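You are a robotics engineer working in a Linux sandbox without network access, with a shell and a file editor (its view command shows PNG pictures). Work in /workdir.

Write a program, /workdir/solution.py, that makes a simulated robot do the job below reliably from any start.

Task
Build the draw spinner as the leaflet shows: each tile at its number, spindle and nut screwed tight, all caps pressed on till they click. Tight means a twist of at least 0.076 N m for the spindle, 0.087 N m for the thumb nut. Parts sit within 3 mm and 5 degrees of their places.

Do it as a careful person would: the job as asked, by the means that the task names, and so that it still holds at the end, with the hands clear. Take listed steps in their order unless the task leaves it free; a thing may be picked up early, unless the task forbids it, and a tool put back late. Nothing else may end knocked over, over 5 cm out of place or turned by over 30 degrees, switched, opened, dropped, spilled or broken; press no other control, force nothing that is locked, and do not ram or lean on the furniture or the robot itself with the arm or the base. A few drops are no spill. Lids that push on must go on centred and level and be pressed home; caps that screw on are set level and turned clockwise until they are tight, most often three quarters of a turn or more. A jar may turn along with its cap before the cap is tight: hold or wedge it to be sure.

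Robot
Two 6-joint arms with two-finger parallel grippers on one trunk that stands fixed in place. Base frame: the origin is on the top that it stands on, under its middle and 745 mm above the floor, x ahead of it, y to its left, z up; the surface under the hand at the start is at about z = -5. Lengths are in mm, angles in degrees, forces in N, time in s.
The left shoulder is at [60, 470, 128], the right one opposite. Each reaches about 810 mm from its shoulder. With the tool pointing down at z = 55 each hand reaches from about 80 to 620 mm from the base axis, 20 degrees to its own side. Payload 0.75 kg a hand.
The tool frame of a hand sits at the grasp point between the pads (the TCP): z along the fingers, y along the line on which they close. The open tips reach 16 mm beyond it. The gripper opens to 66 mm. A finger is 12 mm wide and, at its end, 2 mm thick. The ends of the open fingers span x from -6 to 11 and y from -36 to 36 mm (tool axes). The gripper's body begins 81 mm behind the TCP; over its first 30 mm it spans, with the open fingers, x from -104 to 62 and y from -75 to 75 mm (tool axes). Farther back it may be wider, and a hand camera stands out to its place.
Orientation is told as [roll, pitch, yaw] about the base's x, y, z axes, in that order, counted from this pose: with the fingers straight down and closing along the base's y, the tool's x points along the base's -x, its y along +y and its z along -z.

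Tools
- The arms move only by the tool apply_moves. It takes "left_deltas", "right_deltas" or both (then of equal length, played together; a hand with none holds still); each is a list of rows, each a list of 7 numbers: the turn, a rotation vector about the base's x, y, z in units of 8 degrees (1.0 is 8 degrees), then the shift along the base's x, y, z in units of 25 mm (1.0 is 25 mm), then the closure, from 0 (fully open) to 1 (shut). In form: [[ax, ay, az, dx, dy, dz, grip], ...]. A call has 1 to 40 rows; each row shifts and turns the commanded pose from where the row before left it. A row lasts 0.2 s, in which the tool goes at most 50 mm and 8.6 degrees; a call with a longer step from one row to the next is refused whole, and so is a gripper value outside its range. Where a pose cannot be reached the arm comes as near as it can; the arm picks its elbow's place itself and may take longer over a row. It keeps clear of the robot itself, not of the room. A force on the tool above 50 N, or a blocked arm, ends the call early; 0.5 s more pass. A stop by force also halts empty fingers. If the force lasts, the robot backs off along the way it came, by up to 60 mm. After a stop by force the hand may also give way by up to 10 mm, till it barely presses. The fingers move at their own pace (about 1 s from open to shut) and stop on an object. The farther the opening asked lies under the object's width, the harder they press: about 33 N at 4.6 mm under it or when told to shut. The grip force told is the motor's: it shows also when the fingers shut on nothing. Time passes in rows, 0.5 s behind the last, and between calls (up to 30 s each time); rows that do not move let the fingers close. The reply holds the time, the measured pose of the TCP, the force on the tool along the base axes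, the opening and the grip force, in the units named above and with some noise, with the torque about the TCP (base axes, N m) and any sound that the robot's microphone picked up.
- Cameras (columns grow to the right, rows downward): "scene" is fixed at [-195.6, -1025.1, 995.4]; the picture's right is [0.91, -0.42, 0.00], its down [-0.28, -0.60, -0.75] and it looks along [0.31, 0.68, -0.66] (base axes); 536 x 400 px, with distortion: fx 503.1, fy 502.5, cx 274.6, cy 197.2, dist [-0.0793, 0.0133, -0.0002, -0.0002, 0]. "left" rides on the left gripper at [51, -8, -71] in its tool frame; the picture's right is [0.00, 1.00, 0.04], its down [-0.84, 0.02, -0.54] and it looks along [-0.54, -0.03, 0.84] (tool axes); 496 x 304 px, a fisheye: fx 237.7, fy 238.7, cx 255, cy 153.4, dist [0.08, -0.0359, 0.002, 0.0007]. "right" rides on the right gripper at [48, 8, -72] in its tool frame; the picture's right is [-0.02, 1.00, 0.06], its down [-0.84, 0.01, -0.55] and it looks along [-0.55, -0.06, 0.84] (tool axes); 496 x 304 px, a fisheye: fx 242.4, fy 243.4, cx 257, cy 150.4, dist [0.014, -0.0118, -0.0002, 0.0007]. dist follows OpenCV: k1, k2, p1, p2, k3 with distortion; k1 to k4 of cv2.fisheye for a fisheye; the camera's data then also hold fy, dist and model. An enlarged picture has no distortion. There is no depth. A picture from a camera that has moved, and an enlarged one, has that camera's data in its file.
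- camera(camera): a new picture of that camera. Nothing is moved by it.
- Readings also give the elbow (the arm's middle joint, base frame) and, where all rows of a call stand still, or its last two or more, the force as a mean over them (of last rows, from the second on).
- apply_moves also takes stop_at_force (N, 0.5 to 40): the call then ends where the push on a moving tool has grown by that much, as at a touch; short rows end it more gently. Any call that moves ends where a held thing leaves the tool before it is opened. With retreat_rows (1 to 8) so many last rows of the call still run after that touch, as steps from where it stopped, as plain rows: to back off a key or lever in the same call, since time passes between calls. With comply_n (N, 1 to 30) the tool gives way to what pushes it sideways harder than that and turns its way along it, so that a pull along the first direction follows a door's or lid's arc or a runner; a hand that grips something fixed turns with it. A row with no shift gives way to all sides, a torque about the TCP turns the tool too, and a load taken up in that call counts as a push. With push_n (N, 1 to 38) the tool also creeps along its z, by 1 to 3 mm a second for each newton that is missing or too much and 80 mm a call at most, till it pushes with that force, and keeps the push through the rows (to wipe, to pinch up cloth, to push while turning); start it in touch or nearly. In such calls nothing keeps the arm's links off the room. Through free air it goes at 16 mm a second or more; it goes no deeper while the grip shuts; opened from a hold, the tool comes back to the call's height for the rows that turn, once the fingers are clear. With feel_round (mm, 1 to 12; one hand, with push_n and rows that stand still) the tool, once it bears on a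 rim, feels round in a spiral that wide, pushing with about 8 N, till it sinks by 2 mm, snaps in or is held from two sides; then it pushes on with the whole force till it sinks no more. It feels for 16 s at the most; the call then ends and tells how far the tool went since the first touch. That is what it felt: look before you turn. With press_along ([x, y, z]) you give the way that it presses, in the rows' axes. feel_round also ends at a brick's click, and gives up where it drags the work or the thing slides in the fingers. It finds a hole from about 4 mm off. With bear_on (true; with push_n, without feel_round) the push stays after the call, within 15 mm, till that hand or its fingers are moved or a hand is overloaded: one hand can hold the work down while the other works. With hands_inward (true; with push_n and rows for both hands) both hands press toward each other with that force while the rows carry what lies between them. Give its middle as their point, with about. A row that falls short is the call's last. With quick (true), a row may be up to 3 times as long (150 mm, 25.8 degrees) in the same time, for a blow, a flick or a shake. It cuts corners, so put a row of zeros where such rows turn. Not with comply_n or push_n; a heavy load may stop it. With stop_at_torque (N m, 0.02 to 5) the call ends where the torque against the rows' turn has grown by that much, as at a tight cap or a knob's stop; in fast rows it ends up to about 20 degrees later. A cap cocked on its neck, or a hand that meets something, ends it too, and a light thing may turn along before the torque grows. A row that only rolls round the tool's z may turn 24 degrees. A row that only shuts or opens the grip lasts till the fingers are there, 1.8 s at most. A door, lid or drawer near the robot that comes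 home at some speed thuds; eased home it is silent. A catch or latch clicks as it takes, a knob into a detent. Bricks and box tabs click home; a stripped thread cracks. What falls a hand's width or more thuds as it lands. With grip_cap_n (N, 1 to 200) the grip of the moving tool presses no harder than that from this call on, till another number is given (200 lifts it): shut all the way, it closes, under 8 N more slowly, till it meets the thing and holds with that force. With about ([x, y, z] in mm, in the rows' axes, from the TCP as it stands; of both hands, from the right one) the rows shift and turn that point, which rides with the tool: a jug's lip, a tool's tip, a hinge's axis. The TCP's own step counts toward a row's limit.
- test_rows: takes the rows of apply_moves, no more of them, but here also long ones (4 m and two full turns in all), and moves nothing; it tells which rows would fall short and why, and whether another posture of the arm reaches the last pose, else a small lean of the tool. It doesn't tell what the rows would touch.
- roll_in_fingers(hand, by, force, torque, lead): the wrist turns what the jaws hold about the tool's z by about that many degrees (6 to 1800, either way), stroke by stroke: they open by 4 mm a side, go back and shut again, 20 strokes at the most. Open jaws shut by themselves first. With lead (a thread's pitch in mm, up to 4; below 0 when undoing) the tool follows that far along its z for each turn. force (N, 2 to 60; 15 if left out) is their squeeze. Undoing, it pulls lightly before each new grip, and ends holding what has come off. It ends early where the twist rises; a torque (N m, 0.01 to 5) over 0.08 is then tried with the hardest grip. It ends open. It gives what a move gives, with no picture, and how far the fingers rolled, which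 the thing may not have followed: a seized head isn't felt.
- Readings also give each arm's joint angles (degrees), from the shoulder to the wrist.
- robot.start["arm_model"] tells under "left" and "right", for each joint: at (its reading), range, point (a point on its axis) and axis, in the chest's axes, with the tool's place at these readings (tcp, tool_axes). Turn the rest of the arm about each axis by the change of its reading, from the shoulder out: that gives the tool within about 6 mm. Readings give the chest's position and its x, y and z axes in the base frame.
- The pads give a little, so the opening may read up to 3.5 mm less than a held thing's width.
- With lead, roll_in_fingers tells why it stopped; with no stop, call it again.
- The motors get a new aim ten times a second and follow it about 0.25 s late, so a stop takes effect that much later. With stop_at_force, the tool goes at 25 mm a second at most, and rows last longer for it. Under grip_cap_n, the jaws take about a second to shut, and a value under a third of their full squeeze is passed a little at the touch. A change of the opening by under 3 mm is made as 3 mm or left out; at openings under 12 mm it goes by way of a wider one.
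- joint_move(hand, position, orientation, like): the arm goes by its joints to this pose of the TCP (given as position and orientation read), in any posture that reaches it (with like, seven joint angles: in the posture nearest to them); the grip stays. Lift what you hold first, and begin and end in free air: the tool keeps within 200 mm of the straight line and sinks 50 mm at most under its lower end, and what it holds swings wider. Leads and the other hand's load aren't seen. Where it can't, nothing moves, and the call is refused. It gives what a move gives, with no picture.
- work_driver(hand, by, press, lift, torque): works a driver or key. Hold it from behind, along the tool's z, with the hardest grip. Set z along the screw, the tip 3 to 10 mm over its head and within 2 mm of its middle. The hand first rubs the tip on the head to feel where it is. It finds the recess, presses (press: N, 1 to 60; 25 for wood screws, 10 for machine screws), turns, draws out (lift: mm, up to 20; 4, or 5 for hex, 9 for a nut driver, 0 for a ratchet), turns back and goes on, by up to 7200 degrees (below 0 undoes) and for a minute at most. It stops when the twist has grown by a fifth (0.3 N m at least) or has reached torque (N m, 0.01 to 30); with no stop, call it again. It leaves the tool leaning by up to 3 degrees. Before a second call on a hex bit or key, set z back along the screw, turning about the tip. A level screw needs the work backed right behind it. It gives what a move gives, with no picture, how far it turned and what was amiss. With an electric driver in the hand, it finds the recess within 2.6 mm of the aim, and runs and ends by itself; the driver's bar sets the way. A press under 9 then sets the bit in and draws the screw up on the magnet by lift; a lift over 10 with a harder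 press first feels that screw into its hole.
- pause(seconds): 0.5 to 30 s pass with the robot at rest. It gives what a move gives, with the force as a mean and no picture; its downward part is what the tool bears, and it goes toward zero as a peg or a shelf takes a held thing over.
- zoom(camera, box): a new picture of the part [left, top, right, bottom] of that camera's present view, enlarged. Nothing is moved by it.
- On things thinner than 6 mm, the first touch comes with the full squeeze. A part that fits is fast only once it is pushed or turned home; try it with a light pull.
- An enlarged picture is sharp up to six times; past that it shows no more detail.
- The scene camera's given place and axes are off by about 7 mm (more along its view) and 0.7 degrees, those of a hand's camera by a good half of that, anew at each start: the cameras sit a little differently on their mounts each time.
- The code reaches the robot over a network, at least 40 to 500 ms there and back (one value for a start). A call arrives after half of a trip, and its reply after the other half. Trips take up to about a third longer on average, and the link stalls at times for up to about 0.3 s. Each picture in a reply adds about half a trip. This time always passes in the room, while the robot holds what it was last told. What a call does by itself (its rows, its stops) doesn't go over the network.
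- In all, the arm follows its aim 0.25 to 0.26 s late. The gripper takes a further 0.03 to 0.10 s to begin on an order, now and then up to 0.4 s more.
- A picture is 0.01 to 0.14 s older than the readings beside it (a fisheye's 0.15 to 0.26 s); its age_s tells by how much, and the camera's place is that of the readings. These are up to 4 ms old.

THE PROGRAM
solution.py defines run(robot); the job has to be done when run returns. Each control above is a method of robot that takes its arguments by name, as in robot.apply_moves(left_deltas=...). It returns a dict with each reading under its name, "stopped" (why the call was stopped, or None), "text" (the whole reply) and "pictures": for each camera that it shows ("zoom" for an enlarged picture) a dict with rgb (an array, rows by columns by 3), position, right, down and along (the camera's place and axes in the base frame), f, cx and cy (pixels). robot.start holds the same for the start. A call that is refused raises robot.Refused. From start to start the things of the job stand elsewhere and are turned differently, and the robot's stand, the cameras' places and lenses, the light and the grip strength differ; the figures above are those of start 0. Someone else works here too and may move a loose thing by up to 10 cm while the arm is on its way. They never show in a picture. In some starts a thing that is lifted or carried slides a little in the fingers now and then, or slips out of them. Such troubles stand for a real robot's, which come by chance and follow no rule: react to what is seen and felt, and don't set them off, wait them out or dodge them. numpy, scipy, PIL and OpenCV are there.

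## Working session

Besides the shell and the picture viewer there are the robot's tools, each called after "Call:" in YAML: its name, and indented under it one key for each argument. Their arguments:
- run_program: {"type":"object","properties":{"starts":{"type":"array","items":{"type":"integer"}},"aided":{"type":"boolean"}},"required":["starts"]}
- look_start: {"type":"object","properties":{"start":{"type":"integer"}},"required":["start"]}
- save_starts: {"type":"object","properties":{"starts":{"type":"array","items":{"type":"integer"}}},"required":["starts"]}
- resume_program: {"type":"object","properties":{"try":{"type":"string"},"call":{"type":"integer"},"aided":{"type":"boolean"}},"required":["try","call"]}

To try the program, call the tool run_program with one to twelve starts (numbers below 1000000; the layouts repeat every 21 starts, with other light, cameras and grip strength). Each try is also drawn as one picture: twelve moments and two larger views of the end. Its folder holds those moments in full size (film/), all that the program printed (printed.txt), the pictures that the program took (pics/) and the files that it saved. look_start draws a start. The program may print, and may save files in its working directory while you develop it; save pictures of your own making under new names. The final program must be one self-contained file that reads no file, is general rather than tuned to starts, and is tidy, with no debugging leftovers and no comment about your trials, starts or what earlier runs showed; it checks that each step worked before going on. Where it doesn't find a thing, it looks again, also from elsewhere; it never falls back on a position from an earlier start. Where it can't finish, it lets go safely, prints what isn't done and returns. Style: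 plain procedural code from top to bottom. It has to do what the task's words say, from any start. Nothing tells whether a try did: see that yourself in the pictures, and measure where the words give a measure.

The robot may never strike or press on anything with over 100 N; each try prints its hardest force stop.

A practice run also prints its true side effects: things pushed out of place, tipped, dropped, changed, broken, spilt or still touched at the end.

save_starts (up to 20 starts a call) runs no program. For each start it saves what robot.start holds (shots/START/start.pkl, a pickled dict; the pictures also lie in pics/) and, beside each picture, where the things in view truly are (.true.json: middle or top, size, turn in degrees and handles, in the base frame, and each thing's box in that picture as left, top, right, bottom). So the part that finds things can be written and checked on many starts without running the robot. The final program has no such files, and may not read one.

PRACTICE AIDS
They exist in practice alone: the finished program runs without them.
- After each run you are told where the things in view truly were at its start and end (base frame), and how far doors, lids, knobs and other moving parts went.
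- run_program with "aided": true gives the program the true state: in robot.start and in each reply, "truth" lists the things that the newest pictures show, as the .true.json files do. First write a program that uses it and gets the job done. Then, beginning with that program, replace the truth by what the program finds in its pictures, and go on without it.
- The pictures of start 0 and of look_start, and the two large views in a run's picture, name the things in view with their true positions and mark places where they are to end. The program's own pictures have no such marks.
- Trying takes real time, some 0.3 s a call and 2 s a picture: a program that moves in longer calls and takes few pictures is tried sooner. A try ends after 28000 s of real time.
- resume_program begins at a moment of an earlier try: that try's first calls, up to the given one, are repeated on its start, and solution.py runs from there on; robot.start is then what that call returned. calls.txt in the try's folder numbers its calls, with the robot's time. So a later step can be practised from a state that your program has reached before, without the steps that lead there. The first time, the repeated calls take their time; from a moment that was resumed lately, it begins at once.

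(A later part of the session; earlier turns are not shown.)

```bash
cd /workdir && cat src/30_see* src/40_base* src/45_cal* src/47_leaflet*
```

```text
# ---------------------------------------------------------------- pictures and outlines

# One finger in the tool frame, y counted from its pad: its outline as the camera sees it, and
# two convex pieces that cover it generously.
FINGER_OUTLINE = np.array([(13.98, 13.43, -10), (8.85, 1.56, 16.25), (8.89, -0.03, 16.25),
                           (-1.05, -0.12, 16.02), (-17.53, 4.5, -29)])
FINGER_PIECES = [
    np.array([*itertools.product((-1.8, 9.6), (-0.8, 2.3), [16.8]),
              *itertools.product((-18.5, 19), (2.5, 23.5), [-29])]),
    np.array([*itertools.product((-19, 22), (2.5, 55), [-27]),
              *itertools.product((-34, 26), (4, 55), [-70])])]


def make_view(hand, picture):
    """A picture with what is known of it, shrunk if it is enlarged more than it is sharp."""
    q = backward(hand, camera_pose(picture) @ inverse(arms[hand]["told_mount"]))
    scale = min(1.0, 600 / picture["f"])
    rgb = cv2.resize(picture["rgb"].astype(np.float32) / 255, None, fx=scale, fy=scale,
                     interpolation=cv2.INTER_AREA)
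    return locate_view(dict(hand=hand, q=q, opening=now[hand + "_width"], rgb=rgb,
                            f=scale * picture["f"],
                            middle=scale * np.array([picture["cx"], picture["cy"]]) - 0.5))


def locate_view(view):
    """Gives the view its camera pose and its finger mask by the present calibration."""
    mount = arms[view["hand"]]["mount"]
    view["tool"] = tool_pose(view["hand"], view["q"])
    view["camera"] = view["tool"] @ mount
    mask = np.zeros(view["rgb"].shape[:2], np.uint8)
    for side in (1, -1):
        for piece in FINGER_PIECES:
            corners = (piece + [0, view["opening"] / 2, 0]) * [1, side, 1]
            hull = cv2.convexHull(np.round(project(view, corners, mount)).astype(np.int32))
            cv2.fillConvexPoly(mask, hull, 1)
    view["fingers"] = mask > 0
    return view


def look(robot, hand, slope, half):
    """An enlarged picture round a line of sight; both are tangents of angles in the camera."""
    lens = arms[hand]["lens"]
    rows, columns = lens["rgb"].shape[:2]
    matrix = np.array([[lens["f"], 0, lens["cx"]], [0, lens["fy"], lens["cy"]], [0, 0, 1]])

    def box(x):
        corners = [x[0] - x[2], x[1] - 8, x[0] + x[2], x[1] + 8]
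        return np.clip(corners, [0, 0, 12, 12], [columns - 12, rows - 12, columns, rows])

    def misfit(x):
        corners = box(x)[[0, 1, 2, 1, 0, 3, 2, 3]].reshape(1, 4, 2)
        seen = cv2.fisheye.undistortPoints(corners, matrix, np.array(lens["dist"], float))[0]
        seen = np.clip(seen, -4, 4)
        return np.r_[(seen.max(0) + seen.min(0)) / 2 - slope, np.ptp(seen, axis=0).max() / 2 - half]

    x = least_squares(misfit, [columns / 2, rows / 2, 60], diff_step=1e-3,
                      bounds=([0, 8, 30], [columns, rows - 8, columns / 2])).x
    reply = robot.zoom(camera=hand, box=[int(round(v)) for v in box(x)])
    take_readings(reply)
    return make_view(hand, reply["pictures"]["zoom"])


def look_at(robot, hand, point, radius):
    """An enlarged picture that shows a ball round a point of the room."""
    seen = apply(inverse(tool_pose(hand) @ arms[hand]["mount"]), point)
    depth = max(seen[2], 30.0)
    return look(robot, hand, seen[:2] / depth, radius * np.linalg.norm(seen) / depth ** 2)


def project(view, points, camera=None):
    camera = view["camera"] if camera is None else camera
    seen = (np.asarray(points, float) - camera[:3, 3]) @ camera[:3, :3]
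    return seen[..., :2] / np.maximum(seen[..., 2:], 1.0) * view["f"] + view["middle"]


def sample(image, pixels, outside=np.nan):
    """The image's values at an array (rows by columns by 2) of pixels."""
    pixels = np.clip(pixels, -9, 9999).astype(np.float32)
    return cv2.remap(image, pixels, None, cv2.INTER_LINEAR, borderValue=(outside,) * 4)


def masked(view, image):
    image = image.copy()
    image[view["fingers"]] = np.nan
    return image


def pixels_and_normals(view, camera, points, tangents):
    pixels = project(view, points, camera)
    along = project(view, points + 0.1 * tangents, camera) - pixels
    along /= np.linalg.norm(along, axis=-1, keepdims=True) + 1e-9
    return pixels, np.stack([-along[..., 1], along[..., 0]], -1)


def find_edges(image, pixels, normals, reach):
    """The edge across each pixel: a fall of a plain image, any change of a colour image.

    Returns its offset along the normal, its strength and whether the place can be seen."""
    steps = np.arange(-reach - 2.5, reach + 2.6, 0.5)
    profile = sample(image, pixels[:, None] + steps[None, :, None] * normals[:, None])
    slope = -2 * ndimage.gaussian_filter1d(profile, 1.6, axis=1, order=1, mode="nearest",
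                                           truncate=2.5)
    if slope.ndim == 3:
        slope = np.linalg.norm(slope, axis=2)
    hidden = np.isnan(slope)
    slope = np.nan_to_num(slope)
    best = (slope * np.exp(-0.5 * (steps / (1.2 * reach)) ** 2))[:, 4:-4].argmax(1) + 4
    each = np.arange(len(best))
    before, peak, after = slope[each, best - 1], slope[each, best], slope[each, best + 1]
    fine = np.clip(0.5 * (before - after) / np.minimum(before - 2 * peak + after, -1e-9), -1, 1)
    visible = ~(hidden[each, best - 1] | hidden[each, best + 1] | hidden[:, len(steps) // 2])
    return steps[best] + 0.5 * fine, np.where(peak >= np.maximum(before, after), peak, 0), visible


def fit_outline(views, outline, camera_at, x, spread, reaches):
    """Adjusts x until a thing's outline lies on the edges in the views.

    camera_at(view, x) is the camera's pose in the thing's frame. outline(view, camera) lists the
    outline's pieces as (points, tangents, image, least strength). spread is the likely size of x.
    Returns x and, for each piece, its numbers of matched, of visible and of all points."""
    x, spread = np.array(x, float), np.array(spread, float)
    for reach in reaches:
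        matches, counts = [], []
        for view in views:
            camera = camera_at(view, x)
            found = []
            for points, tangents, image, least in outline(view, camera):
                pixels, normals = pixels_and_normals(view, camera, points, tangents)
                offset, strength, visible = find_edges(image, pixels, normals, reach)
                good = visible & (strength > least)
                found.append(np.c_[points, pixels + offset[:, None] * normals, normals][good])
                counts.append(((good & (abs(offset) < 1.2)).sum(), visible.sum(), len(points)))
            matches.append((view, np.vstack(found)))
        noise = 0.15 + reach / 8

        def misfit(x):
            errors = np.concatenate([((project(view, m[:, :3], camera_at(view, x)) - m[:, 3:5])
                                      * m[:, 5:]).sum(1) for view, m in matches]) / noise
            return np.r_[np.sign(errors) * np.sqrt(np.log1p(errors ** 2)) / 2, x / spread]

        x = least_squares(misfit, x, x_scale=spread, max_nfev=12).x
    return x, np.array(counts)


def segment(start, end, count):
    """Points and tangents along a straight edge, without its corners."""
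    start, end = np.array(start, float), np.array(end, float)
    points = start + np.linspace(0, 1, count + 2)[1:-1, None] * (end - start)
    return points, np.tile((end - start) / np.linalg.norm(end - start), (count, 1))


def circle(radius, z, count=48):
    a = np.linspace(0, 2 * np.pi, count, endpoint=False)
    return (np.c_[radius * np.cos(a), radius * np.sin(a), np.full(count, z)],
            np.c_[-np.sin(a), np.cos(a), np.zeros(count)])


def box(xs, ys, zs):
    return np.array(list(itertools.product(xs, ys, zs)), float)


def joined(pieces):
    return tuple(np.vstack(column) for column in zip(*pieces))


def lathe(*profile):
    return np.vstack([circle(radius, z)[0] for radius, z in profile])


def prism(half_outline, height):
    return np.array([(x, side * y, z) for x, y in half_outline for side in (1, -1)
                     for z in (0, height)])


def silhouette(view, camera, solids, spacing):
    """Points and tangents along the outer contour of a group of convex solids."""
    hulls, pieces = [], []
    for corners in solids:
        pixels = project(view, corners, camera).astype(np.float32)
        order = cv2.convexHull(pixels, clockwise=True, returnPoints=False).ravel()
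        hulls.append(pixels[order])
        loop = corners[np.r_[order, order[0]]]
        sides = np.diff(loop, axis=0)
        lengths = np.linalg.norm(sides, axis=1) + 1e-9
        places = np.arange(spacing / 2, lengths.sum(), spacing)
        k = np.searchsorted(lengths.cumsum(), places)
        tangents = sides[k] / lengths[k, None]
        pieces.append((loop[k + 1] - (lengths.cumsum()[k] - places)[:, None] * tangents, tangents))
    owners = np.concatenate([np.full(len(piece[0]), k) for k, piece in enumerate(pieces)])
    points, tangents = joined(pieces)
    free = [all(k == owner or cv2.pointPolygonTest(hull, pixel, True) < -0.5
                for k, hull in enumerate(hulls))
            for owner, pixel in zip(owners, project(view, points, camera).tolist())]
    return points[free], tangents[free]


def from_above(view, image, frame, xs, ys):
    """The image redrawn on a grid in a frame's xy plane: rows follow xs, columns follow ys."""
    x, y = np.meshgrid(xs, ys, indexing="ij")
    return sample(image, project(view, np.dstack([x, y, 0 * x]), inverse(frame) @ view["camera"]))


def balanced(view):
    """The picture divided by the table's colour, with the fingers left out."""
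    rgb = view["rgb"]
    some = rgb[::4, ::4][~view["fingers"][::4, ::4]]
    grey = some[(some.min(1) > 0.3) & (np.ptp(some, axis=1) < 0.2 * some.max(1))]
    return masked(view, rgb / (np.median(grey, axis=0) if len(grey) > 50 else np.float32(0.7)))


# ---------------------------------------------------------------- the base

BASE_RADIUS, BASE_ROUNDING, BASE_HEIGHT = 120.0, 3.8, 25.0
LABEL_CIRCLE, LABEL_WIDTH, LABEL_HEIGHT = 106.0, 30.2, 16.2
STUD_CIRCLE, STUD_HEIGHT = 80.0, 22.0
NUMBERS = (1, 2, 3, 4, 5)
DIGIT_STROKES = {
    1: [(28, 32), (52, 15), (52, 79), (30, 79), (68, 79)],
    2: [(28, 20), (42, 15), (56, 19), (60, 32), (52, 52), (28, 79), (68, 79)],
    3: [(30, 17), (62, 17), (42, 45), (58, 48), (65, 62), (58, 76), (44, 80), (30, 77)],
    4: [(58, 82), (58, 15), (22, 59), (73, 59)],
    5: [(65, 17), (34, 17), (34, 44), (52, 45), (64, 58), (60, 74), (44, 80), (29, 77)]}


def place_frame(number):
    """The base's frame, turned so that x points at this number."""
    return yawed(-72 * (number - 1))


def label_edges():
    near, far = LABEL_CIRCLE - LABEL_HEIGHT / 2, LABEL_CIRCLE + LABEL_HEIGHT / 2
    side = LABEL_WIDTH / 2
    points, tangents = joined([segment((far, 2 - side, 0), (far, side - 2, 0), 9),
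                               segment((far - 2, side, 0), (near + 2, side, 0), 5),
                               segment((near, side - 2, 0), (near, 2 - side, 0), 9),
                               segment((near + 2, -side, 0), (far - 2, -side, 0), 5)])
    return joined([(apply(place_frame(n), points), apply(place_frame(n), tangents))
                   for n in NUMBERS])


def rim_edges(eye):
    """The line along which the rounded rim stands against the table."""
    outward, tangents = circle(1.0, 0.0, 120)
    core = outward * (BASE_RADIUS - BASE_ROUNDING) - [0, 0, BASE_ROUNDING]
    out, up = ((eye - core) * outward).sum(1), eye[2] + BASE_ROUNDING
    angle = np.arctan2(up, out) - np.arccos(np.minimum(BASE_ROUNDING / np.hypot(out, up), 1))
    points = core + BASE_ROUNDING * (np.cos(angle)[:, None] * outward
                                     + np.sin(angle)[:, None] * [0, 0, 1])
    return points[angle > 0], tangents[angle > 0]


def fit_base(view, guess, reaches, spread=(2, 2, 4, 12, 12, 8), with_labels=True):
    """The base's pose in this view and how many points of its rim and labels match."""
    wood = masked(view, view["rgb"][..., 0] - 2 * view["rgb"][..., 2])
    white = masked(view, view["rgb"][..., 2])
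    labels = [(*label_edges(), white, 0.06)] if with_labels else []
    x, counts = fit_outline([view],
                            lambda _, camera: [(*rim_edges(camera[:3, 3]), wood, 0.04)] + labels,
                            lambda _, x: inverse(guess @ nudge(x)) @ view["camera"],
                            np.zeros(6), spread, reaches)
    return guess @ nudge(x), counts


def digit_image(number):
    image = np.zeros((96, 96), np.float32)
    cv2.polylines(image, [np.array(DIGIT_STROKES[number], np.int32)], False, 1, 9)
    return cv2.GaussianBlur(cv2.resize(image[8:88, 8:88], (24, 24), interpolation=cv2.INTER_AREA),
                            (0, 0), 1.2)


def read_digit(view, frame, height):
    """How like each of the digits 1 to 5 the dark print at a frame's origin is."""
    grid = np.linspace(-0.54, 0.54, 48) * height
    patch = from_above(view, masked(view, view["rgb"].mean(2)), frame, grid, grid)
    if np.isnan(patch).any() or patch.std() < 0.02:
        return np.zeros(5)
    ink = -cv2.resize(patch, (24, 24), interpolation=cv2.INTER_AREA).ravel()
    return np.array([np.corrcoef(ink, digit_image(n).ravel())[0, 1] for n in NUMBERS])


def spot_base(views, height):
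    """Roughly where the views show a wooden disc of the base's size."""
    xs, ys = np.arange(-30, 650, 3.0), np.arange(-420, 420, 3.0)
    votes = np.zeros((len(xs), len(ys)))
    for view in views:
        flat = from_above(view, balanced(view), shift(z=height), xs, ys)
        red, green, blue = np.moveaxis(flat, 2, 0)
        votes += (red > 1.2 * green) & (red < 2.1 * green) & (green > 1.1 * blue)
        votes -= (blue > 0.8 * red) & (blue < 1.2 * red) & (blue > 0.6)
    radius = 3 * np.hypot(*np.mgrid[-46:47, -46:47])
    disc = (radius < BASE_RADIUS - 2) * 1.0 - (abs(radius - BASE_RADIUS - 10) < 8)
    score = cv2.filter2D(np.sign(votes), -1, disc, borderType=cv2.BORDER_CONSTANT)
    i, j = np.unravel_index(score.argmax(), score.shape)
    return shift(xs[i], ys[j], height)


def find_base(view, height):
    """Searches a view for the bare base and reads its numbers. Returns its pose or None."""
    base, _ = fit_base(view, spot_base([view], height), (14, 7, 3), with_labels=False)
    ring = np.stack([circle(LABEL_CIRCLE + d, 0, 360)[0] for d in (-6, 0, 6)])
    white = sample(masked(view, view["rgb"][..., 2]), project(view, apply(base, ring)))
    white = np.nan_to_num(white).reshape(15, 72).sum(0)
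    base = base @ yawed(ndimage.uniform_filter1d(white, 16, mode="wrap").argmax())
    base, counts = fit_base(view, base, (5, 3, 2, 2))
    likeness = [read_digit(view, base @ place_frame(n) @ shift(LABEL_CIRCLE), 12.2) for n in NUMBERS]
    scores = np.array([np.trace(np.roll(likeness, -k, axis=0)) for k in range(5)])
    if counts[0, 0] < 35 or counts[1, 0] < 50 or np.diff(np.sort(scores))[-1] < 0.3:
        return None
    return base @ place_frame(scores.argmax() + 1)


# ---------------------------------------------------------------- calibration

def upright_tool(x, y, z, yaw=0.0):
    return pose(rot("z", yaw) @ DOWN, (x, y, z))


def finger_edges(view, _):
    corners = FINGER_OUTLINE + [0, view["opening"] / 2, 0]
    points, tangents = joined([segment(a, b, count)
                               for a, b, count in zip(corners, corners[1:], (14, 1, 6, 20))])
    dark = -np.minimum(view["rgb"].mean(2), 0.6)
    return [(points * [1, side, 1], tangents * [side, 1, side], dark, 0.03) for side in (1, -1)]


def calibrate_camera(robot, hand):
    """Finds the camera's true place on the hand from the fingers' outline at three openings."""
    views = []
    for opening in (20, 43, FULL_OPENING):
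        set_fingers(robot, hand, opening)
        views.append(look_at(robot, hand, apply(tool_pose(hand), TIPS - [0, 0, 10]), 48))
    told = arms[hand]["told_mount"]
    x, counts = fit_outline(views, finger_edges, lambda _, x: told @ nudge(x), np.zeros(6),
                            [0.35] * 3 + [5] * 3, (50, 30, 15, 8, 4, 2, 2))
    if counts[:, 0].sum() < 0.7 * counts[:, 2].sum():
        return False
    arms[hand]["mount"] = told @ nudge(x)
    return True


def calibrate_arms(sightings):
    """Finds the joints' offsets with which all sightings of the base agree, and the base."""
    first, corners = sightings[0][1], circle(100, 0, 4)[0]
    in_tool = [inverse(view["tool"]) @ base for view, base in sightings]

    def adopt(x):
        table["base"] = pose(rot("z", x[3]), x[:3])
        table["z"] = x[2] - BASE_HEIGHT
        for hand, own in zip(HANDS, x[4:].reshape(2, 11)):
            arms[hand].update(flange=nudge(own[:6]), offsets=np.r_[own[6:], 0])

    def misfit(x):
        adopt(x)
        errors = np.ravel([apply(tool_pose(view["hand"], view["q"]) @ seen, corners)
                           - apply(table["base"], corners)
                           for (view, _), seen in zip(sightings, in_tool)]) / 0.4
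        spread = [0.3, 0.3, 3, 1, 1, 1, 1.2, 0.7, 0.7, 2.5, 2] * 2
        return np.r_[errors / (1 + errors ** 2) ** 0.25, x[4:] / spread]

    adopt(least_squares(misfit, np.r_[first[:3, 3], heading(first[:, 0]), np.zeros(22)]).x)


def sight_base(robot, hand, base):
    """Looks at the base from several sides. Returns each view with the base's pose in it."""
    sightings = []
    shoulder = arms[hand]["shoulder"]
    way, distance = heading(base[:3, 3] - shoulder), np.hypot(*(base[:3, 3] - shoulder)[:2])
    for nearer, aside, height, roll in ((0, 0, 200, 0), (150, 0, 200, 0), (0, -10, 170, 70),
                                        (0, 2, 170, 150), (0, 5, 170, -50), (0, 0, 150, -130)):
        bearing = way + aside * -SIDE[hand]
        x, y, _ = shoulder + rot("z", bearing)[:, 0] * (min(distance, 535) - nearer)
        move(robot, hand, upright_tool(x, y, height, bearing + roll * SIDE[hand]))
        view = look_at(robot, hand, base[:3, 3], 1.2 * BASE_RADIUS)
        found = find_base(view, base[2, 3])
        if found is not None:
            sightings.append((view, found))
    return sightings


# ---------------------------------------------------------------- the leaflet

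LEAFLET = np.array([(0, -210, 0), (0, 210, 0), (300, 210, 0), (300, -210, 0)], float)
LEAFLET_SLOPE = 62
# The round drawings on it: middle and half axes, up the sheet and across it.
DRAWINGS = [(50, 26, 37, 55), (46, -129, 35, 35), (131, 52, 27, 40), (222, 152, 28, 45),
            (220, 52, 30, 39), (214, -50, 27, 39), (214, -152, 27, 39)]


def find_leaflet(views):
    """The pose in which the leaflet's drawings show darkest against the paper round them."""
    ring = circle(1, 0, 10)[0]
    rims = [np.vstack([ring * [a * size, b * size, 0] + [x, y, 0] for x, y, a, b in DRAWINGS])
            for size in (0.8, 1.2)]
    feet = box(np.arange(280, 750, 6), np.arange(-400, 400, 6), [table["z"]])
    shades = [masked(view, np.log(view["rgb"][..., 2] + 0.03)) for view in views]
    best = (-np.inf, None)
    for angle in range(-24, 25, 3):
        stand, score = pose(rot("z", angle) @ rot("y", -LEAFLET_SLOPE)), 0
        for view, shade in zip(views, shades):
            inner, outer = (sample(shade, project(view, apply(stand, rim) + feet[:, None]))
                            for rim in rims)
            score = score + np.nan_to_num(np.tanh((outer - inner) / 0.4)).mean(1)
        if score.max() > best[0]:
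            best = score.max(), shift(*feet[score.argmax()]) @ stand
    return best[1]
```

```bash
cd /workdir && cat src/50_parts* src/60_plan*
```

```text
# ---------------------------------------------------------------- the parts

# solids: convex pieces; rings: radius and height of circles that show from above;
# area: how much of the table it covers.
KINDS = {
    "tile": dict(area=3900, rings=[(4.8, 14)], solids=[prism(
        [(-42.05, 24.15)] + [(94 * np.cos(a) - 80, 94 * np.sin(a))
                             for a in np.linspace(0, 0.598, 9)], 14)]),
    "stud cap": dict(area=200, rings=[(8.05, 10)], solids=[lathe((8.05, 0), (8.05, 10), (4, 13.8))]),
    "spindle": dict(area=1100, rings=[(12.4, 24)], solids=[
        lathe((12.4, 0), (13, 0.6), (13, 23.4), (12.4, 24)), lathe((5.3, 24), (5.3, 65), (4.3, 66)),
        lathe((3.7, 66), (3.7, 87), (2.7, 88))]),
    "bearing": dict(area=700, rings=[(6, 10), (8.5, 10), (12.5, 10)],
                    solids=[lathe((15, 0.6), (15, 9.4))]),
    "arrow": dict(area=2900, rings=[(6, 20)], solids=[
        lathe((15, 0), (15, 19.5)), prism([(-70, 18), (-10, 5.5)], 5.5),
        prism([(10, 5.5), (57, 5.5)], 5.8), prism([(56.4, 13.7), (87.8, 0)], 5.5)]),
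    "spacer": dict(area=450, rings=[(6, 10), (11.9, 10)], solids=[lathe((12, 0.5), (12, 9.5))]),
    "thumb nut": dict(area=650, rings=[(4.25, 12)], solids=[lathe((15, 1), (15, 11), (14, 12))]),
    "end cap": dict(area=310, rings=[(10, 12)], solids=[lathe((10, 0), (10, 12), (5, 17))]),
}
ROUND = ("stud cap", "spindle", "bearing", "spacer", "thumb nut", "end cap")
# A part on its side is a kind of its own, with an upright frame on the table.
LYING = {"spindle": shift(z=16.2) @ pose(rot("y", 98.2)), "stud cap": shift(z=8) @ pose(rot("y", 90)),
         "end cap": shift(z=10) @ pose(rot("y", 90))}
KINDS.update({"lying " + kind: dict(area=KINDS[kind]["area"], rings=[],
                                    solids=[apply(rest, solid) for solid in KINDS[kind]["solids"]])
              for kind, rest in LYING.items()})
HUES = [(-25, 22, ["tile"]), (22, 62, ["tile", "stud cap", "thumb nut"]), (56, 105, ["end cap"]),
        (105, 185, ["tile"]), (185, 246, ["tile"]), (246, 325, ["tile"])]


def standing(kind):
    return kind.replace("lying ", "")


@functools.lru_cache(None)
def surface_of(kind):
    """Points all over a part, a few millimetres apart."""
    points = []
    for corners in KINDS[kind]["solids"]:
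        low, high = corners.min(0), corners.max(0)
        grid = box(*[np.linspace(a, b, int((b - a) / 5) + 2) for a, b in zip(low, high)])
        planes = ConvexHull(corners).equations
        points += [corners[::1 + len(corners) // 48],
                   grid[(grid @ planes[:, :3].T + planes[:, 3]).max(1) < 1.5]]
    return np.vstack(points)


def size_of(kind):
    return np.ptp(np.vstack(KINDS[kind]["solids"]), axis=0)


def middle_of(kind, frame):
    return apply(frame, np.vstack(KINDS[kind]["solids"]).min(0) + size_of(kind) / 2)


def turned(frame, point, angle):
    """The pose turned about the upright line through a point."""
    return shift(*point) @ yawed(angle) @ shift(*-point) @ frame


def part_edges(view, camera, kind):
    """The part's contour, and the rings on it if the camera is above them."""
    contour = silhouette(view, camera, KINDS[kind]["solids"], min(size_of(kind).max() / 18, 3.5))
    return [contour] + [circle(radius, z, 28) for radius, z in KINDS[kind]["rings"]
                        if camera[2, 3] > z + 20]


def disc(radius):
    return cv2.getStructuringElement(cv2.MORPH_ELLIPSE, (2 * radius + 1,) * 2)


def covered(view, frame, solids, margin):
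    """A mask of where the solids show, widened by so many pixels."""
    mask = np.zeros(view["rgb"].shape[:2], np.uint8)
    for corners in solids:
        pixels = project(view, apply(frame, corners)).clip(-9999, 9999)
        cv2.fillConvexPoly(mask, cv2.convexHull(np.round(pixels).astype(np.int32)), 1)
    return cv2.dilate(mask, disc(margin)) > 0


def square_grid(half, step):
    steps = np.arange(-half, half + step / 2, step)
    return box(steps, steps, [0])


def detail(view):
    """How much fine structure the picture has at each pixel, in units of its noise."""
    shade = np.sqrt(view["rgb"].mean(2))
    grain = abs(cv2.GaussianBlur(shade, (0, 0), 1.0) - cv2.GaussianBlur(shade, (0, 0), 2.0))
    return grain / max(np.median(grain), np.float32(0.0005))


def search_part(view, kind, poses, offsets, slack, mask=None):
    """The pose, shifted by one of the offsets, whose outline best meets edges within the slack.

    The picture should be even just outside the contour, and a mask should lie inside it only."""
    image, best = masked(view, view["rgb"]), (-np.inf, None)
    busy = np.tanh((detail(view) / 5) ** 2)
    busy[cv2.dilate(view["fingers"].astype(np.uint8), disc(2)) > 0] = 0.2
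    for frame in poses:
        camera = inverse(frame) @ view["camera"]
        pieces = part_edges(view, camera, kind)
        points, tangents = joined(pieces)
        across = pixels_and_normals(view, camera, points, tangents)[1]
        across *= max(slack * view["f"] / apply(inverse(camera), points.mean(0))[2], 1.5)
        pixels = project(view, apply(frame, points) + offsets[:, None])
        step = sample(image, pixels - across) - sample(image, pixels + across)
        score = np.nan_to_num(np.tanh(abs(step).sum(2) / 0.2), nan=0.4).mean(1)
        apart = -np.mean([sample(busy, pixels + k * across, 0.2) for k in (2, 3, 4)], axis=0)
        if mask is not None:
            apart += 1.5 * (sample(mask, pixels - across, 0) - sample(mask, pixels + across, 0))
        score += apart[:, :len(pieces[0][0])].mean(1)
        if score.max() > best[0]:
            best = score.max(), shift(*offsets[score.argmax()]) @ frame
    return best[1]


def fit_part(view, kind, guess, axes, spread, reaches=(5, 3, 2)):
    """Refines a pose by turns about and shifts along the given axes.

    Returns it with the share of its visible outline that matches and the share that is visible."""
    image = masked(view, view["rgb"])

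    def moved(x):
        return axes @ nudge(x) @ inverse(axes) @ guess

    x, counts = fit_outline(
        [view], lambda _, camera: [(*edge, image, 0.02) for edge in part_edges(view, camera, kind)],
        lambda _, x: inverse(moved(x)) @ view["camera"], np.zeros(6), spread, reaches)
    matched, visible, every = counts.sum(0)
    return moved(x), matched / max(visible, 1), visible / every


def follow(view, kind, frame, slack, swing=0, mask=None):
    """Fits a resting part near a pose: shifted by up to the slack and turned by up to the swing."""
    middle, turns = middle_of(kind, frame), kind not in ROUND
    angles = np.arange(-swing, swing + 1, 1.5) if turns else [0]
    frame = search_part(view, kind, [turned(frame, middle, angle) for angle in angles],
                        square_grid(slack, 0.7), 0.8, mask)
    return fit_part(view, kind, frame, shift(*middle), [0.2, 0.2, 3 if turns else 0.01, 3, 3, 1.2])


def blobs(view, mask, height):
    """The middle and area of each patch of a mask, taken as lying at this height."""
    xs, ys = view["camera"][:2, 3:] + np.arange(-330, 330, 1.5)
    flat = from_above(view, mask, shift(z=height), xs, ys) > 0.5
    _, _, stats, middles = cv2.connectedComponentsWithStats(flat.astype(np.uint8))
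    return [(np.array([xs[0] + 1.5 * i, ys[0] + 1.5 * j]), 1.5 ** 2 * area)
            for (j, i), area in zip(middles[1:], stats[1:, cv2.CC_STAT_AREA])]


def ring_spots(view, grey, height, radii, shades):
    """The places at this height that show concentric rings of these shades."""
    xs, ys = view["camera"][:2, 3:] + np.arange(-330, 330, 1.0)
    flat = np.nan_to_num(from_above(view, grey, shift(z=height), xs, ys), nan=1.0)
    pattern = np.float32(shades)[np.searchsorted(radii, np.hypot(*np.mgrid[-13:14, -13:14]))]
    likeness = cv2.matchTemplate(flat, pattern, cv2.TM_CCOEFF_NORMED)
    likeness[cv2.matchTemplate(flat, pattern, cv2.TM_CCOEFF) < 0.2 * pattern.var() * pattern.size] = 0
    peaks = np.argwhere((likeness > 0.5) & (likeness == cv2.dilate(likeness, disc(7))))
    return [np.array([xs[i + 13], ys[j + 13]]) for i, j in peaks]


def resting_at(kind, spot, angle):
    """The pose of a part whose middle is over a spot."""
    return shift(*spot) @ yawed(angle) @ shift(*-middle_of(kind, np.eye(4))[:2])


def examine(view, kind, spot, mask):
    """Fits a part that rests near a spot. Returns what is known of it, or None if it isn't there."""
    large = size_of(kind).max() > 50
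    poses = [resting_at(kind, spot, angle) for angle in range(0, 360, 360 if kind in ROUND else 8)]
    frame = search_part(view, kind, poses, square_grid(20, 2.5) if large else square_grid(6, 1),
                        3 if large else 1.2, mask)
    frame, matched, visible = follow(view, kind, frame, 3.5 if large else 1.4, 6, mask)
    if visible < 0.65 or matched < 0.3:
        return None
    part = dict(kind=kind, pose=frame, match=matched,
                range=np.linalg.norm(middle_of(kind, frame) - view["camera"][:3, 3]))
    if kind != "tile":
        return part
    likeness = abs(read_digit(view, frame @ shift(-24.9, 0, 14), 25.6))
    return dict(part, number=int(likeness.argmax()) + 1) if likeness.max() > 0.3 else None


def find_parts(view, kinds):
    """The loose parts of these kinds that a view seems to show on the table."""
    level, found = table["z"], []
    rgb = np.nan_to_num(balanced(view), nan=1.0)
    hue, colourful, bright = np.moveaxis(
        cv2.cvtColor(cv2.GaussianBlur(rgb, (0, 0), 1.0), cv2.COLOR_RGB2HSV), 2, 0)
    base = [lathe((BASE_RADIUS, -2), (BASE_RADIUS, -BASE_HEIGHT))]
    free = ~(view["fingers"] | covered(view, table["base"], base, 1)
             | covered(view, table["leaflet"], [LEAFLET * [0.7, 1, 1]], 1))

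    def consider(kind, spot, mask=None):
        reach = min(np.hypot(*(spot - arm["shoulder"][:2])) for arm in arms.values())
        if kind in kinds and spot[0] > -130 and 100 < reach < 700:
            found.extend(filter(None, [examine(view, kind, (*spot, level), mask)]))

    def consider_blobs(mask, likely):
        mask = (mask & free).astype(np.float32)
        for (spot, area), kind in itertools.product(blobs(view, mask, level + 9), KINDS):
            if standing(kind) in likely and 0.5 < area / KINDS[kind]["area"] < 3.2:
                consider(kind, spot, mask)

    for low, high, likely in HUES:
        consider_blobs(((hue - low) % 360 < high - low) & (colourful > 0.3) & (bright > 0.2), likely)
    consider_blobs(cv2.morphologyEx(((bright < 0.58) & (colourful < 0.3)).astype(np.uint8),
                                    cv2.MORPH_OPEN, disc(2)) > 0, ["arrow"])
    for kind, radii, shades in (("bearing", (6, 8.5, 12.5, 15), (0.4, 1, 0.3, 1, 0.8)),
                                ("spacer", (6, 12), (0.4, 1.1, 0.75))):
        for spot in ring_spots(view, np.where(free, rgb[..., 2], 1), level + 10, radii, shades):
            consider(kind, spot)
    for part in found + table["parts"]:
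        if part["match"] > 0.6:
            free &= ~covered(view, part["pose"], KINDS[part["kind"]]["solids"], 4)
    steel = ((detail(view) > 7) & free).astype(np.uint8)
    steel = cv2.erode(cv2.dilate(steel, disc(5)), disc(7))
    steel = cv2.morphologyEx(steel * (colourful < 0.3), cv2.MORPH_OPEN, disc(3))
    consider_blobs(steel > 0, ["spindle"])
    return found


def shows(view, point):
    """Whether a point is near the camera and in the picture, beside the fingers."""
    seen = apply(inverse(view["camera"]), point)
    column, row = project(view, point)
    rows, columns = view["fingers"].shape
    return (seen[2] > 0 and np.linalg.norm(seen) < 520 and 12 < column < columns - 12
            and 12 < row < rows - 12 and not view["fingers"][int(row), int(column)])


def gap_between(points, others):
    """The least distance between two sets of points, seen from above."""
    return cKDTree(points[:, :2]).query(others[:, :2])[0].min()


def points_on(part):
    return apply(part["pose"], surface_of(part["kind"]))


def missing_kinds():
    known = [standing(part["kind"]) for part in table["parts"]]
    return [kind for kind in KINDS
            if known.count(standing(kind)) < (5 if standing(kind) in ("tile", "stud cap") else 1)]


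def is_new(part):
    return part["kind"] in missing_kinds() and all(
        part.get("number", 0) != other.get("number")
        and gap_between(points_on(part), points_on(other)) > 2 for other in table["parts"])


def note_parts(views, least):
    """Adds the missing parts that match at least so well. Each is checked in all views of its place."""
    found = []
    seen = [part for view in views for part in find_parts(view, missing_kinds()) if is_new(part)]
    for part in sorted(seen, key=lambda part: part["range"] / 1000 - part["match"]):
        kind, frame = part["kind"], part["pose"]
        if not any(kind == other["kind"] and abs(frame - other["pose"])[:3, 3].max() < 7
                   for other in found):
            fits = [follow(view, kind, frame, 5) for view in views if shows(view, middle_of(kind, frame))]
            matches = sorted(matched for _, matched, visible in fits if visible > 0.6)
            found.append(dict(part, match=np.mean([part["match"], *matches[-3:]])))
    for part in sorted(found, key=lambda part: -part["match"]):
        if part["match"] > least and is_new(part):
            table["parts"].append(part)
            log(' found', part['kind'], part.get('number'), middle_of(part['kind'], part['pose']), part['match'])  #dev


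# ---------------------------------------------------------------- room and reach

# Where the fingertips take a part, how wide it is there, and how the hand may be turned to it.
ANY_TURN = range(0, 360, 15)
GRIPS = {"tile": ((-14, 0, 3), 56, (90, 270)), "stud cap": ((0, 0, 3), 16, ANY_TURN),
         "spindle": ((0, 0, 8), 26, ANY_TURN), "lying spindle": ((38, 0, 3), 11, (0, 180)),
         "bearing": ((0, 0, 2.5), 30, ANY_TURN), "arrow": ((0, 0, 5), 30, (0, 180)),
         "spacer": ((0, 0, 2.5), 24, ANY_TURN), "thumb nut": ((0, 0, 2.5), 30, ANY_TURN),
         "end cap": ((0, 0, 3), 20, ANY_TURN), "lying stud cap": ((6.5, 0, 3.5), 16, (0, 180)),
         "lying end cap": ((7.5, 0, 5), 20, (0, 180))}
SLID_BY = {"tile": (-14, 0, 14), "arrow": (11, 0, 20)}     # where fingertips bear to slide a part
SCREWED = ("spindle", "thumb nut")
LEANS = (0, 10, -10, 20, -20, 30, -30)
STEEP_LEANS = (40, -40, 36, -36, 44, -44)   # with which a lying part can be stood up
UNFIT = 1e4                                 # the cost of a pose that cannot be taken


@functools.lru_cache(None)
def hand_solids(hand, opening):
    """The hand's convex pieces as hulls, each with the gap that it should keep."""
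    finger = [np.vstack([box((-6, 10), (0, 2), [16]), box((-18, 18), (0, 22), [-29])]),
              np.vstack([box((-18, 18), (0, 22), [-29]), box((-34, 28), (0, 50), [-50, -81])])]
    fingers = [(piece + [0, opening / 2, 0]) * [1, side, 1] for side in (1, -1) for piece in finger]
    body = [box((-104, 62), (-75, 75), (-160, -81)), box((-45, 45), (-45, 45), (-235, -160)),
            box(*[(-17, 17)] * 3) + arms[hand]["told_mount"][:3, 3]]
    return [(ConvexHull(corners), 8) for corners in fingers] + [
        (ConvexHull(corners), 30) for corners in body]


def column(x, y, radius, heights):
    return np.vstack([circle(radius, z, 12 + int(radius / 2))[0] for z in heights]) + [x, y, 0]


def obstacles(without=None):
    """Points on everything that stands on the table, leaving out one part."""
    fittings = [column(0, 0, r, [0]) for r in (BASE_RADIUS, 110, 100)]
    fittings += [apply(place_frame(n), column(STUD_CIRCLE, 0, 4, [STUD_HEIGHT])) for n in NUMBERS]
    points = [apply(table["base"], np.vstack(fittings)), column(0, 0, 50, (10, 30, 50))]
    points += [column(-0.25 * max(z - 100, 0), 0, 36, [z]) for z in range(70, 460, 25)]
    plinth = 116 if without and without["kind"] in SLID_BY else 104
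    points += [column(*arm["shoulder"][:2], radius, heights) for arm in arms.values()
               for radius, heights in ((plinth, (10, 30, 55)), (88, (70, 90)), (66, (110, 135, 160)))]
    sheet = box(np.arange(0, 301, 15), np.arange(-210, 211, 15), [0])
    back = shift(300) @ pose(rot("y", 2 * LEAFLET_SLOPE))
    points += [apply(table["leaflet"], sheet), apply(table["leaflet"] @ back, sheet)]
    return np.vstack(points + [points_on(part) for part in table["parts"] if part is not without])


def joint_cost(hand, tool):
    """How near the arm comes to its limits at this pose."""
    q = joints_for(hand, tool)
    spare = np.minimum(q - LIMITS[0], LIMITS[1] - q) - 4
    if spare.min() < 0:
        return UNFIT
    return (np.maximum([0, 5, 40, 10, 12, 12] - spare, 0) ** 2).sum() / 8 + (q[5] / 100) ** 2


def crowding(hand, tool, opening, points, load=()):
    """How near the hand, and a load given as hulls, come to the points and to the table."""
    near = apply(inverse(tool), points[((points - tool[:3, 3]) ** 2).sum(1) < 250 ** 2])
    cost = 0.0
    for hull, wanted in [*hand_solids(hand, round(opening)), *((hull, 14) for hull in load)]:
        some = near[((near > hull.min_bound - wanted) & (near < hull.max_bound + wanted)).all(1)]
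        gap = (some @ hull.equations[:, :3].T + hull.equations[:, 3]).max(1).min(initial=wanted)
        if wanted > 20:
            gap = min(gap, 1.5 * (apply(tool, hull.points)[:, 2].min() - table["z"]))
        if gap < 0.15 * wanted:
            return UNFIT
        cost += 150 * (1 - gap / wanted) ** 2
    return cost


def pose_cost(hand, tool, opening, points, rise):
    """The cost of coming down to a pose from so much higher up. A pose that failed costs more."""
    cost = joint_cost(hand, shift(z=rise) @ tool) + joint_cost(hand, tool)
    cost += 60 * sum((abs(tool - tried) < [0.12, 0.12, 0.12, 15]).all() for tried in table["tried"])
    return cost if cost >= UNFIT else cost + crowding(hand, tool, opening, points)


def grasp_pose(kind, frame, turn, lean):
    """The tool pose that holds a part at this pose, leaning about the line between the pads."""
    pads = TIPS * ([0, 1, 1] if kind in SCREWED and lean == 0 else 1)
    return (frame @ shift(*GRIPS[kind][0]) @ shift(z=0.06 * abs(lean))
            @ pose(rot("z", turn) @ DOWN @ rot("y", lean)) @ shift(*-pads))


def opening_for(kind):
    return float(np.clip(GRIPS[kind][1] + 13, 29, FULL_OPENING))


def rise_over(kind):
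    """How far over its grasp the hand looks at a part."""
    return max(size_of(kind)[2] + 5, 40)


def best_grasp(hand, kind, frames, turns, lean, points, rise):
    """The cheapest way to hold a part at one of these poses: cost, tool pose, the part's pose."""
    options = [(grasp_pose(kind, frame, turn, lean), frame) for frame in frames for turn in turns]
    costs = [pose_cost(hand, tool, opening_for(kind), points, rise) for tool, _ in options]
    return (min(costs), *options[int(np.argmin(costs))])


def plan_carry(kind, source, targets, rise, points, leans):
    """The best hand and grasp to take a part from its pose to one of the targets."""
    best = dict(cost=UNFIT)
    choices = [ANY_TURN] if kind in ROUND else [[turn] for turn in GRIPS[kind][2]]
    for lean, hand, turns in itertools.product(leans, HANDS, choices):
        cost = (abs(lean) - leans[0]) ** 2 / 10
        if cost < best["cost"]:
            take = best_grasp(hand, kind, [source], turns, lean, points, rise_over(kind))
            if cost + take[0] < best["cost"]:
                put = best_grasp(hand, kind, targets, turns, lean, points, rise)
                if cost + take[0] + put[0] < best["cost"]:
                    best = dict(cost=cost + take[0] + put[0], hand=hand, take=take[1],
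                                target=put[1] @ inverse(take[1]) @ source)
                    best['lean'] = lean  #dev
    return best


def free_places(kind, points, near):
    """Poses in which a part can rest clear of all else: between the arms, and near a point."""
    size = size_of(kind)[:2]
    spots = box(np.arange(60, 520, 15), np.arange(-540, 541, 15), [table["z"]])
    gaps = cKDTree(points[:, :2]).query(spots[:, :2])[0]
    gaps[np.hypot(*(spots - table["base"][:3, 3])[:, :2].T) < BASE_RADIUS] = 0
    offsets = [(spots - arm["shoulder"])[:, :2] for arm in arms.values()]
    gaps = np.min([gaps, *[(abs(offset) - [110, 125]).max(1) for offset in offsets]], axis=0)
    reaches = np.linalg.norm(offsets, axis=2)
    chosen = []
    for cost in (reaches.max(0) - 1.5 * np.minimum(gaps, size.max() / 2 + 25),
                 np.linalg.norm(spots - near, axis=1) / 4 + abs(reaches.min(0) - 380) / 2
                 - 2 * np.minimum(gaps, 90)):
        cost[gaps < size.min() / 2 + 12] = np.inf
        for _ in range(6):
            if np.isfinite(cost.min()):
                chosen.append(spots[cost.argmin()])
                cost[np.linalg.norm(spots - chosen[-1], axis=1) < 25] = np.inf
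    places = [resting_at(kind, spot, angle) for spot in chosen
              for angle in range(0, 360, 360 if kind in ROUND else 30)]
    tree = cKDTree(points[:, :2])
    rooms = [tree.query(apply(place, surface_of(kind))[:, :2])[0].min() for place in places]
    return [(place, max(30 - room, 0)) for place, room in zip(places, rooms) if room > 10]


def stood_up(kind, place):
    """The poses of a lying part's frame in which the part stands at this place."""
    return [place @ yawed(angle) @ inverse(LYING[standing(kind)]) for angle in ANY_TURN]


def plan_relay(part, points, onward, stand_up=False):
    """The best carry to a free place. onward(place) is the cost of going on from there."""
    kind, best = part["kind"], dict(cost=UNFIT)
    rests_as = standing(kind) if stand_up else kind
    for place, cost in free_places(rests_as, points, part["pose"][:3, 3]):
        cost += onward(place)
        if cost < best["cost"] - 10:
            plan = plan_carry(kind, part["pose"], stood_up(kind, place) if stand_up else [place],
                              rise_over(rests_as), points, STEEP_LEANS if stand_up else LEANS)
            if plan["cost"] + cost < best["cost"]:
                best = dict(plan, cost=plan["cost"] + cost, rests_as=rests_as)
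    return best


def plan_slide(part, points):
    """The best way to slide a part, with the shut fingertips on its top, to where it can be taken."""
    kind, best = part["kind"], dict(cost=UNFIT)
    top = apply(part["pose"], SLID_BY[kind])
    tools = [pose(rot("z", way) @ rot("y", lean) @ rot("z", yaw - way) @ DOWN, top) @ shift(*-TIPS)
             for way, lean, yaw in itertools.product(range(0, 360, 45), (10, 28), range(0, 360, 90))]
    starts = sorted(((pose_cost(hand, tool, 0, points, 25), hand, tool) for hand in HANDS
                     for tool in tools), key=lambda start: start[0])[:6]
    for angle, length in itertools.product(range(0, 360, 30), (25, 50)):
        way = length * rot("z", angle)[:, 0]
        if min(gap_between(points, points_on(part) + share * way) for share in (0.4, 0.7, 1)) > 6:
            place = shift(*way) @ part["pose"]
            onward = plan_carry(kind, place, [place], 0, points, LEANS)["cost"] + length
            for cost, hand, tool in starts:
                cost += onward + pose_cost(hand, shift(*way) @ tool, 0, points, 25)
                if cost < best["cost"]:
                    best = dict(cost=cost, hand=hand, take=tool, way=way)
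    return best


def plan_next(part, targets, rise):
    """The next carry on a part's way to one of the targets: there, or first to a better place."""
    kind, points = part["kind"], obstacles(without=part)

    def direct(place):
        leans = [0] if standing(kind) in SCREWED else LEANS
        return plan_carry(standing(kind), place, targets, rise, points, leans)

    if kind == standing(kind):
        first = direct(part["pose"])

        def onward(place):
            return direct(place)["cost"]
    else:
        first = plan_relay(part, points, lambda place: min(direct(place)["cost"] / 5, 80), True)

        def onward(place):
            return plan_carry(kind, place, stood_up(kind, place), 90, points, STEEP_LEANS)["cost"] + 80
    detour = 100 * (1 + part.get("relays", 0))
    second = plan_relay(part, points, onward) if first["cost"] > detour + 60 else first
    plan = second if second["cost"] + detour < first["cost"] else first
    if kind in SLID_BY and plan["cost"] > detour + 350:
        plan = min(plan, plan_slide(part, points), key=lambda plan: plan["cost"] + 2 * detour * ("way" in plan))
    log('PLAN', plan.get('way'), plan['cost'], kind, part.get('number'), plan.get('hand'), first['cost'], second['cost'], 'lean', plan.get('lean'), plan.get('rests_as'), part['pose'][:3, 3], plan.get('target', np.eye(4))[:3, 3])  #dev
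    if plan["cost"] >= UNFIT:
        raise Trouble(f"no hand can bring the {kind} to its place")
    return plan


def raised(hand, tool, height, radius=598):
    """A pose lifted till the fingertips are so high, and drawn in till the wrist is so near."""
    tool = shift(z=max(table["z"] + height - apply(tool, TIPS)[2], 0)) @ tool
    wrist = apply(tool, (0, 0, -HAND_LENGTH)) - arms[hand]["shoulder"]
    excess = 1 - np.sqrt(radius ** 2 - wrist[2] ** 2) / np.hypot(*wrist[:2])
    return shift(*-max(excess, 0) * wrist[:2]) @ tool


def travel(robot, hand, tool, part=None):
    """Goes to a pose by the lowest free way: up, across and down. A part may be in the hand."""
    start, points = tool_pose(hand), obstacles(without=part)
    solids = [apply(part["held"], solid) for solid in KINDS[part["kind"]]["solids"]] if part else []
    load, best = [ConvexHull(solid) for solid in solids], (np.inf, None)

    def lowest(frame):
        return apply(frame, np.vstack([TIPS, *solids]))[:, 2].min()

    for height, radius in itertools.product((45, 70, 90, 125, 160, 220), (598, 520, 440)):
        cost = (height + 598 - radius) / 5
        stops = [start, raised(hand, start, height), raised(hand, start, height, radius),
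                 raised(hand, tool, height, radius), raised(hand, tool, height), tool]
        for a, b in zip(stops[1:4], stops[2:5]):
            first, last = joints_for(hand, a), joints_for(hand, b)
            count = int(np.linalg.norm((a - b)[:3, 3]) / 12 + abs(first - last)[3:].max() / 8)
            floor = min(lowest(a), lowest(b), table["z"] + 30) - 5
            for q in joint_path(first, last, count)[1:]:
                if cost < best[0]:
                    between = tool_pose(hand, q)
                    cost += crowding(hand, between, now[hand + "_width"], points, load)
                    cost += UNFIT * (lowest(between) < floor)
        if cost < best[0]:
            best = cost, stops
    if best[0] > 1000: log('  TRAVEL COST', best[0], start[:3, 3], tool[:3, 3])  #dev
    stops = best[1][1:]
    for stop, following in zip(stops, stops[1:]):
        if abs(stop - following).max() > 0.1 and abs(stop - tool_pose(hand))[:3, 3].max() > 8:
            move(robot, hand, stop)
    move(robot, hand, tool)


def park(robot, hand):
    """Takes a hand to its own side, high over the table."""
    home = upright_tool(330, 450 * SIDE[hand], 200)
    if abs(tool_pose(hand) - home)[:3, 3].max() > 60:
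        travel(robot, hand, home)


def make_room(robot, hand):
    park(robot, "left" if hand == "right" else "right")
```

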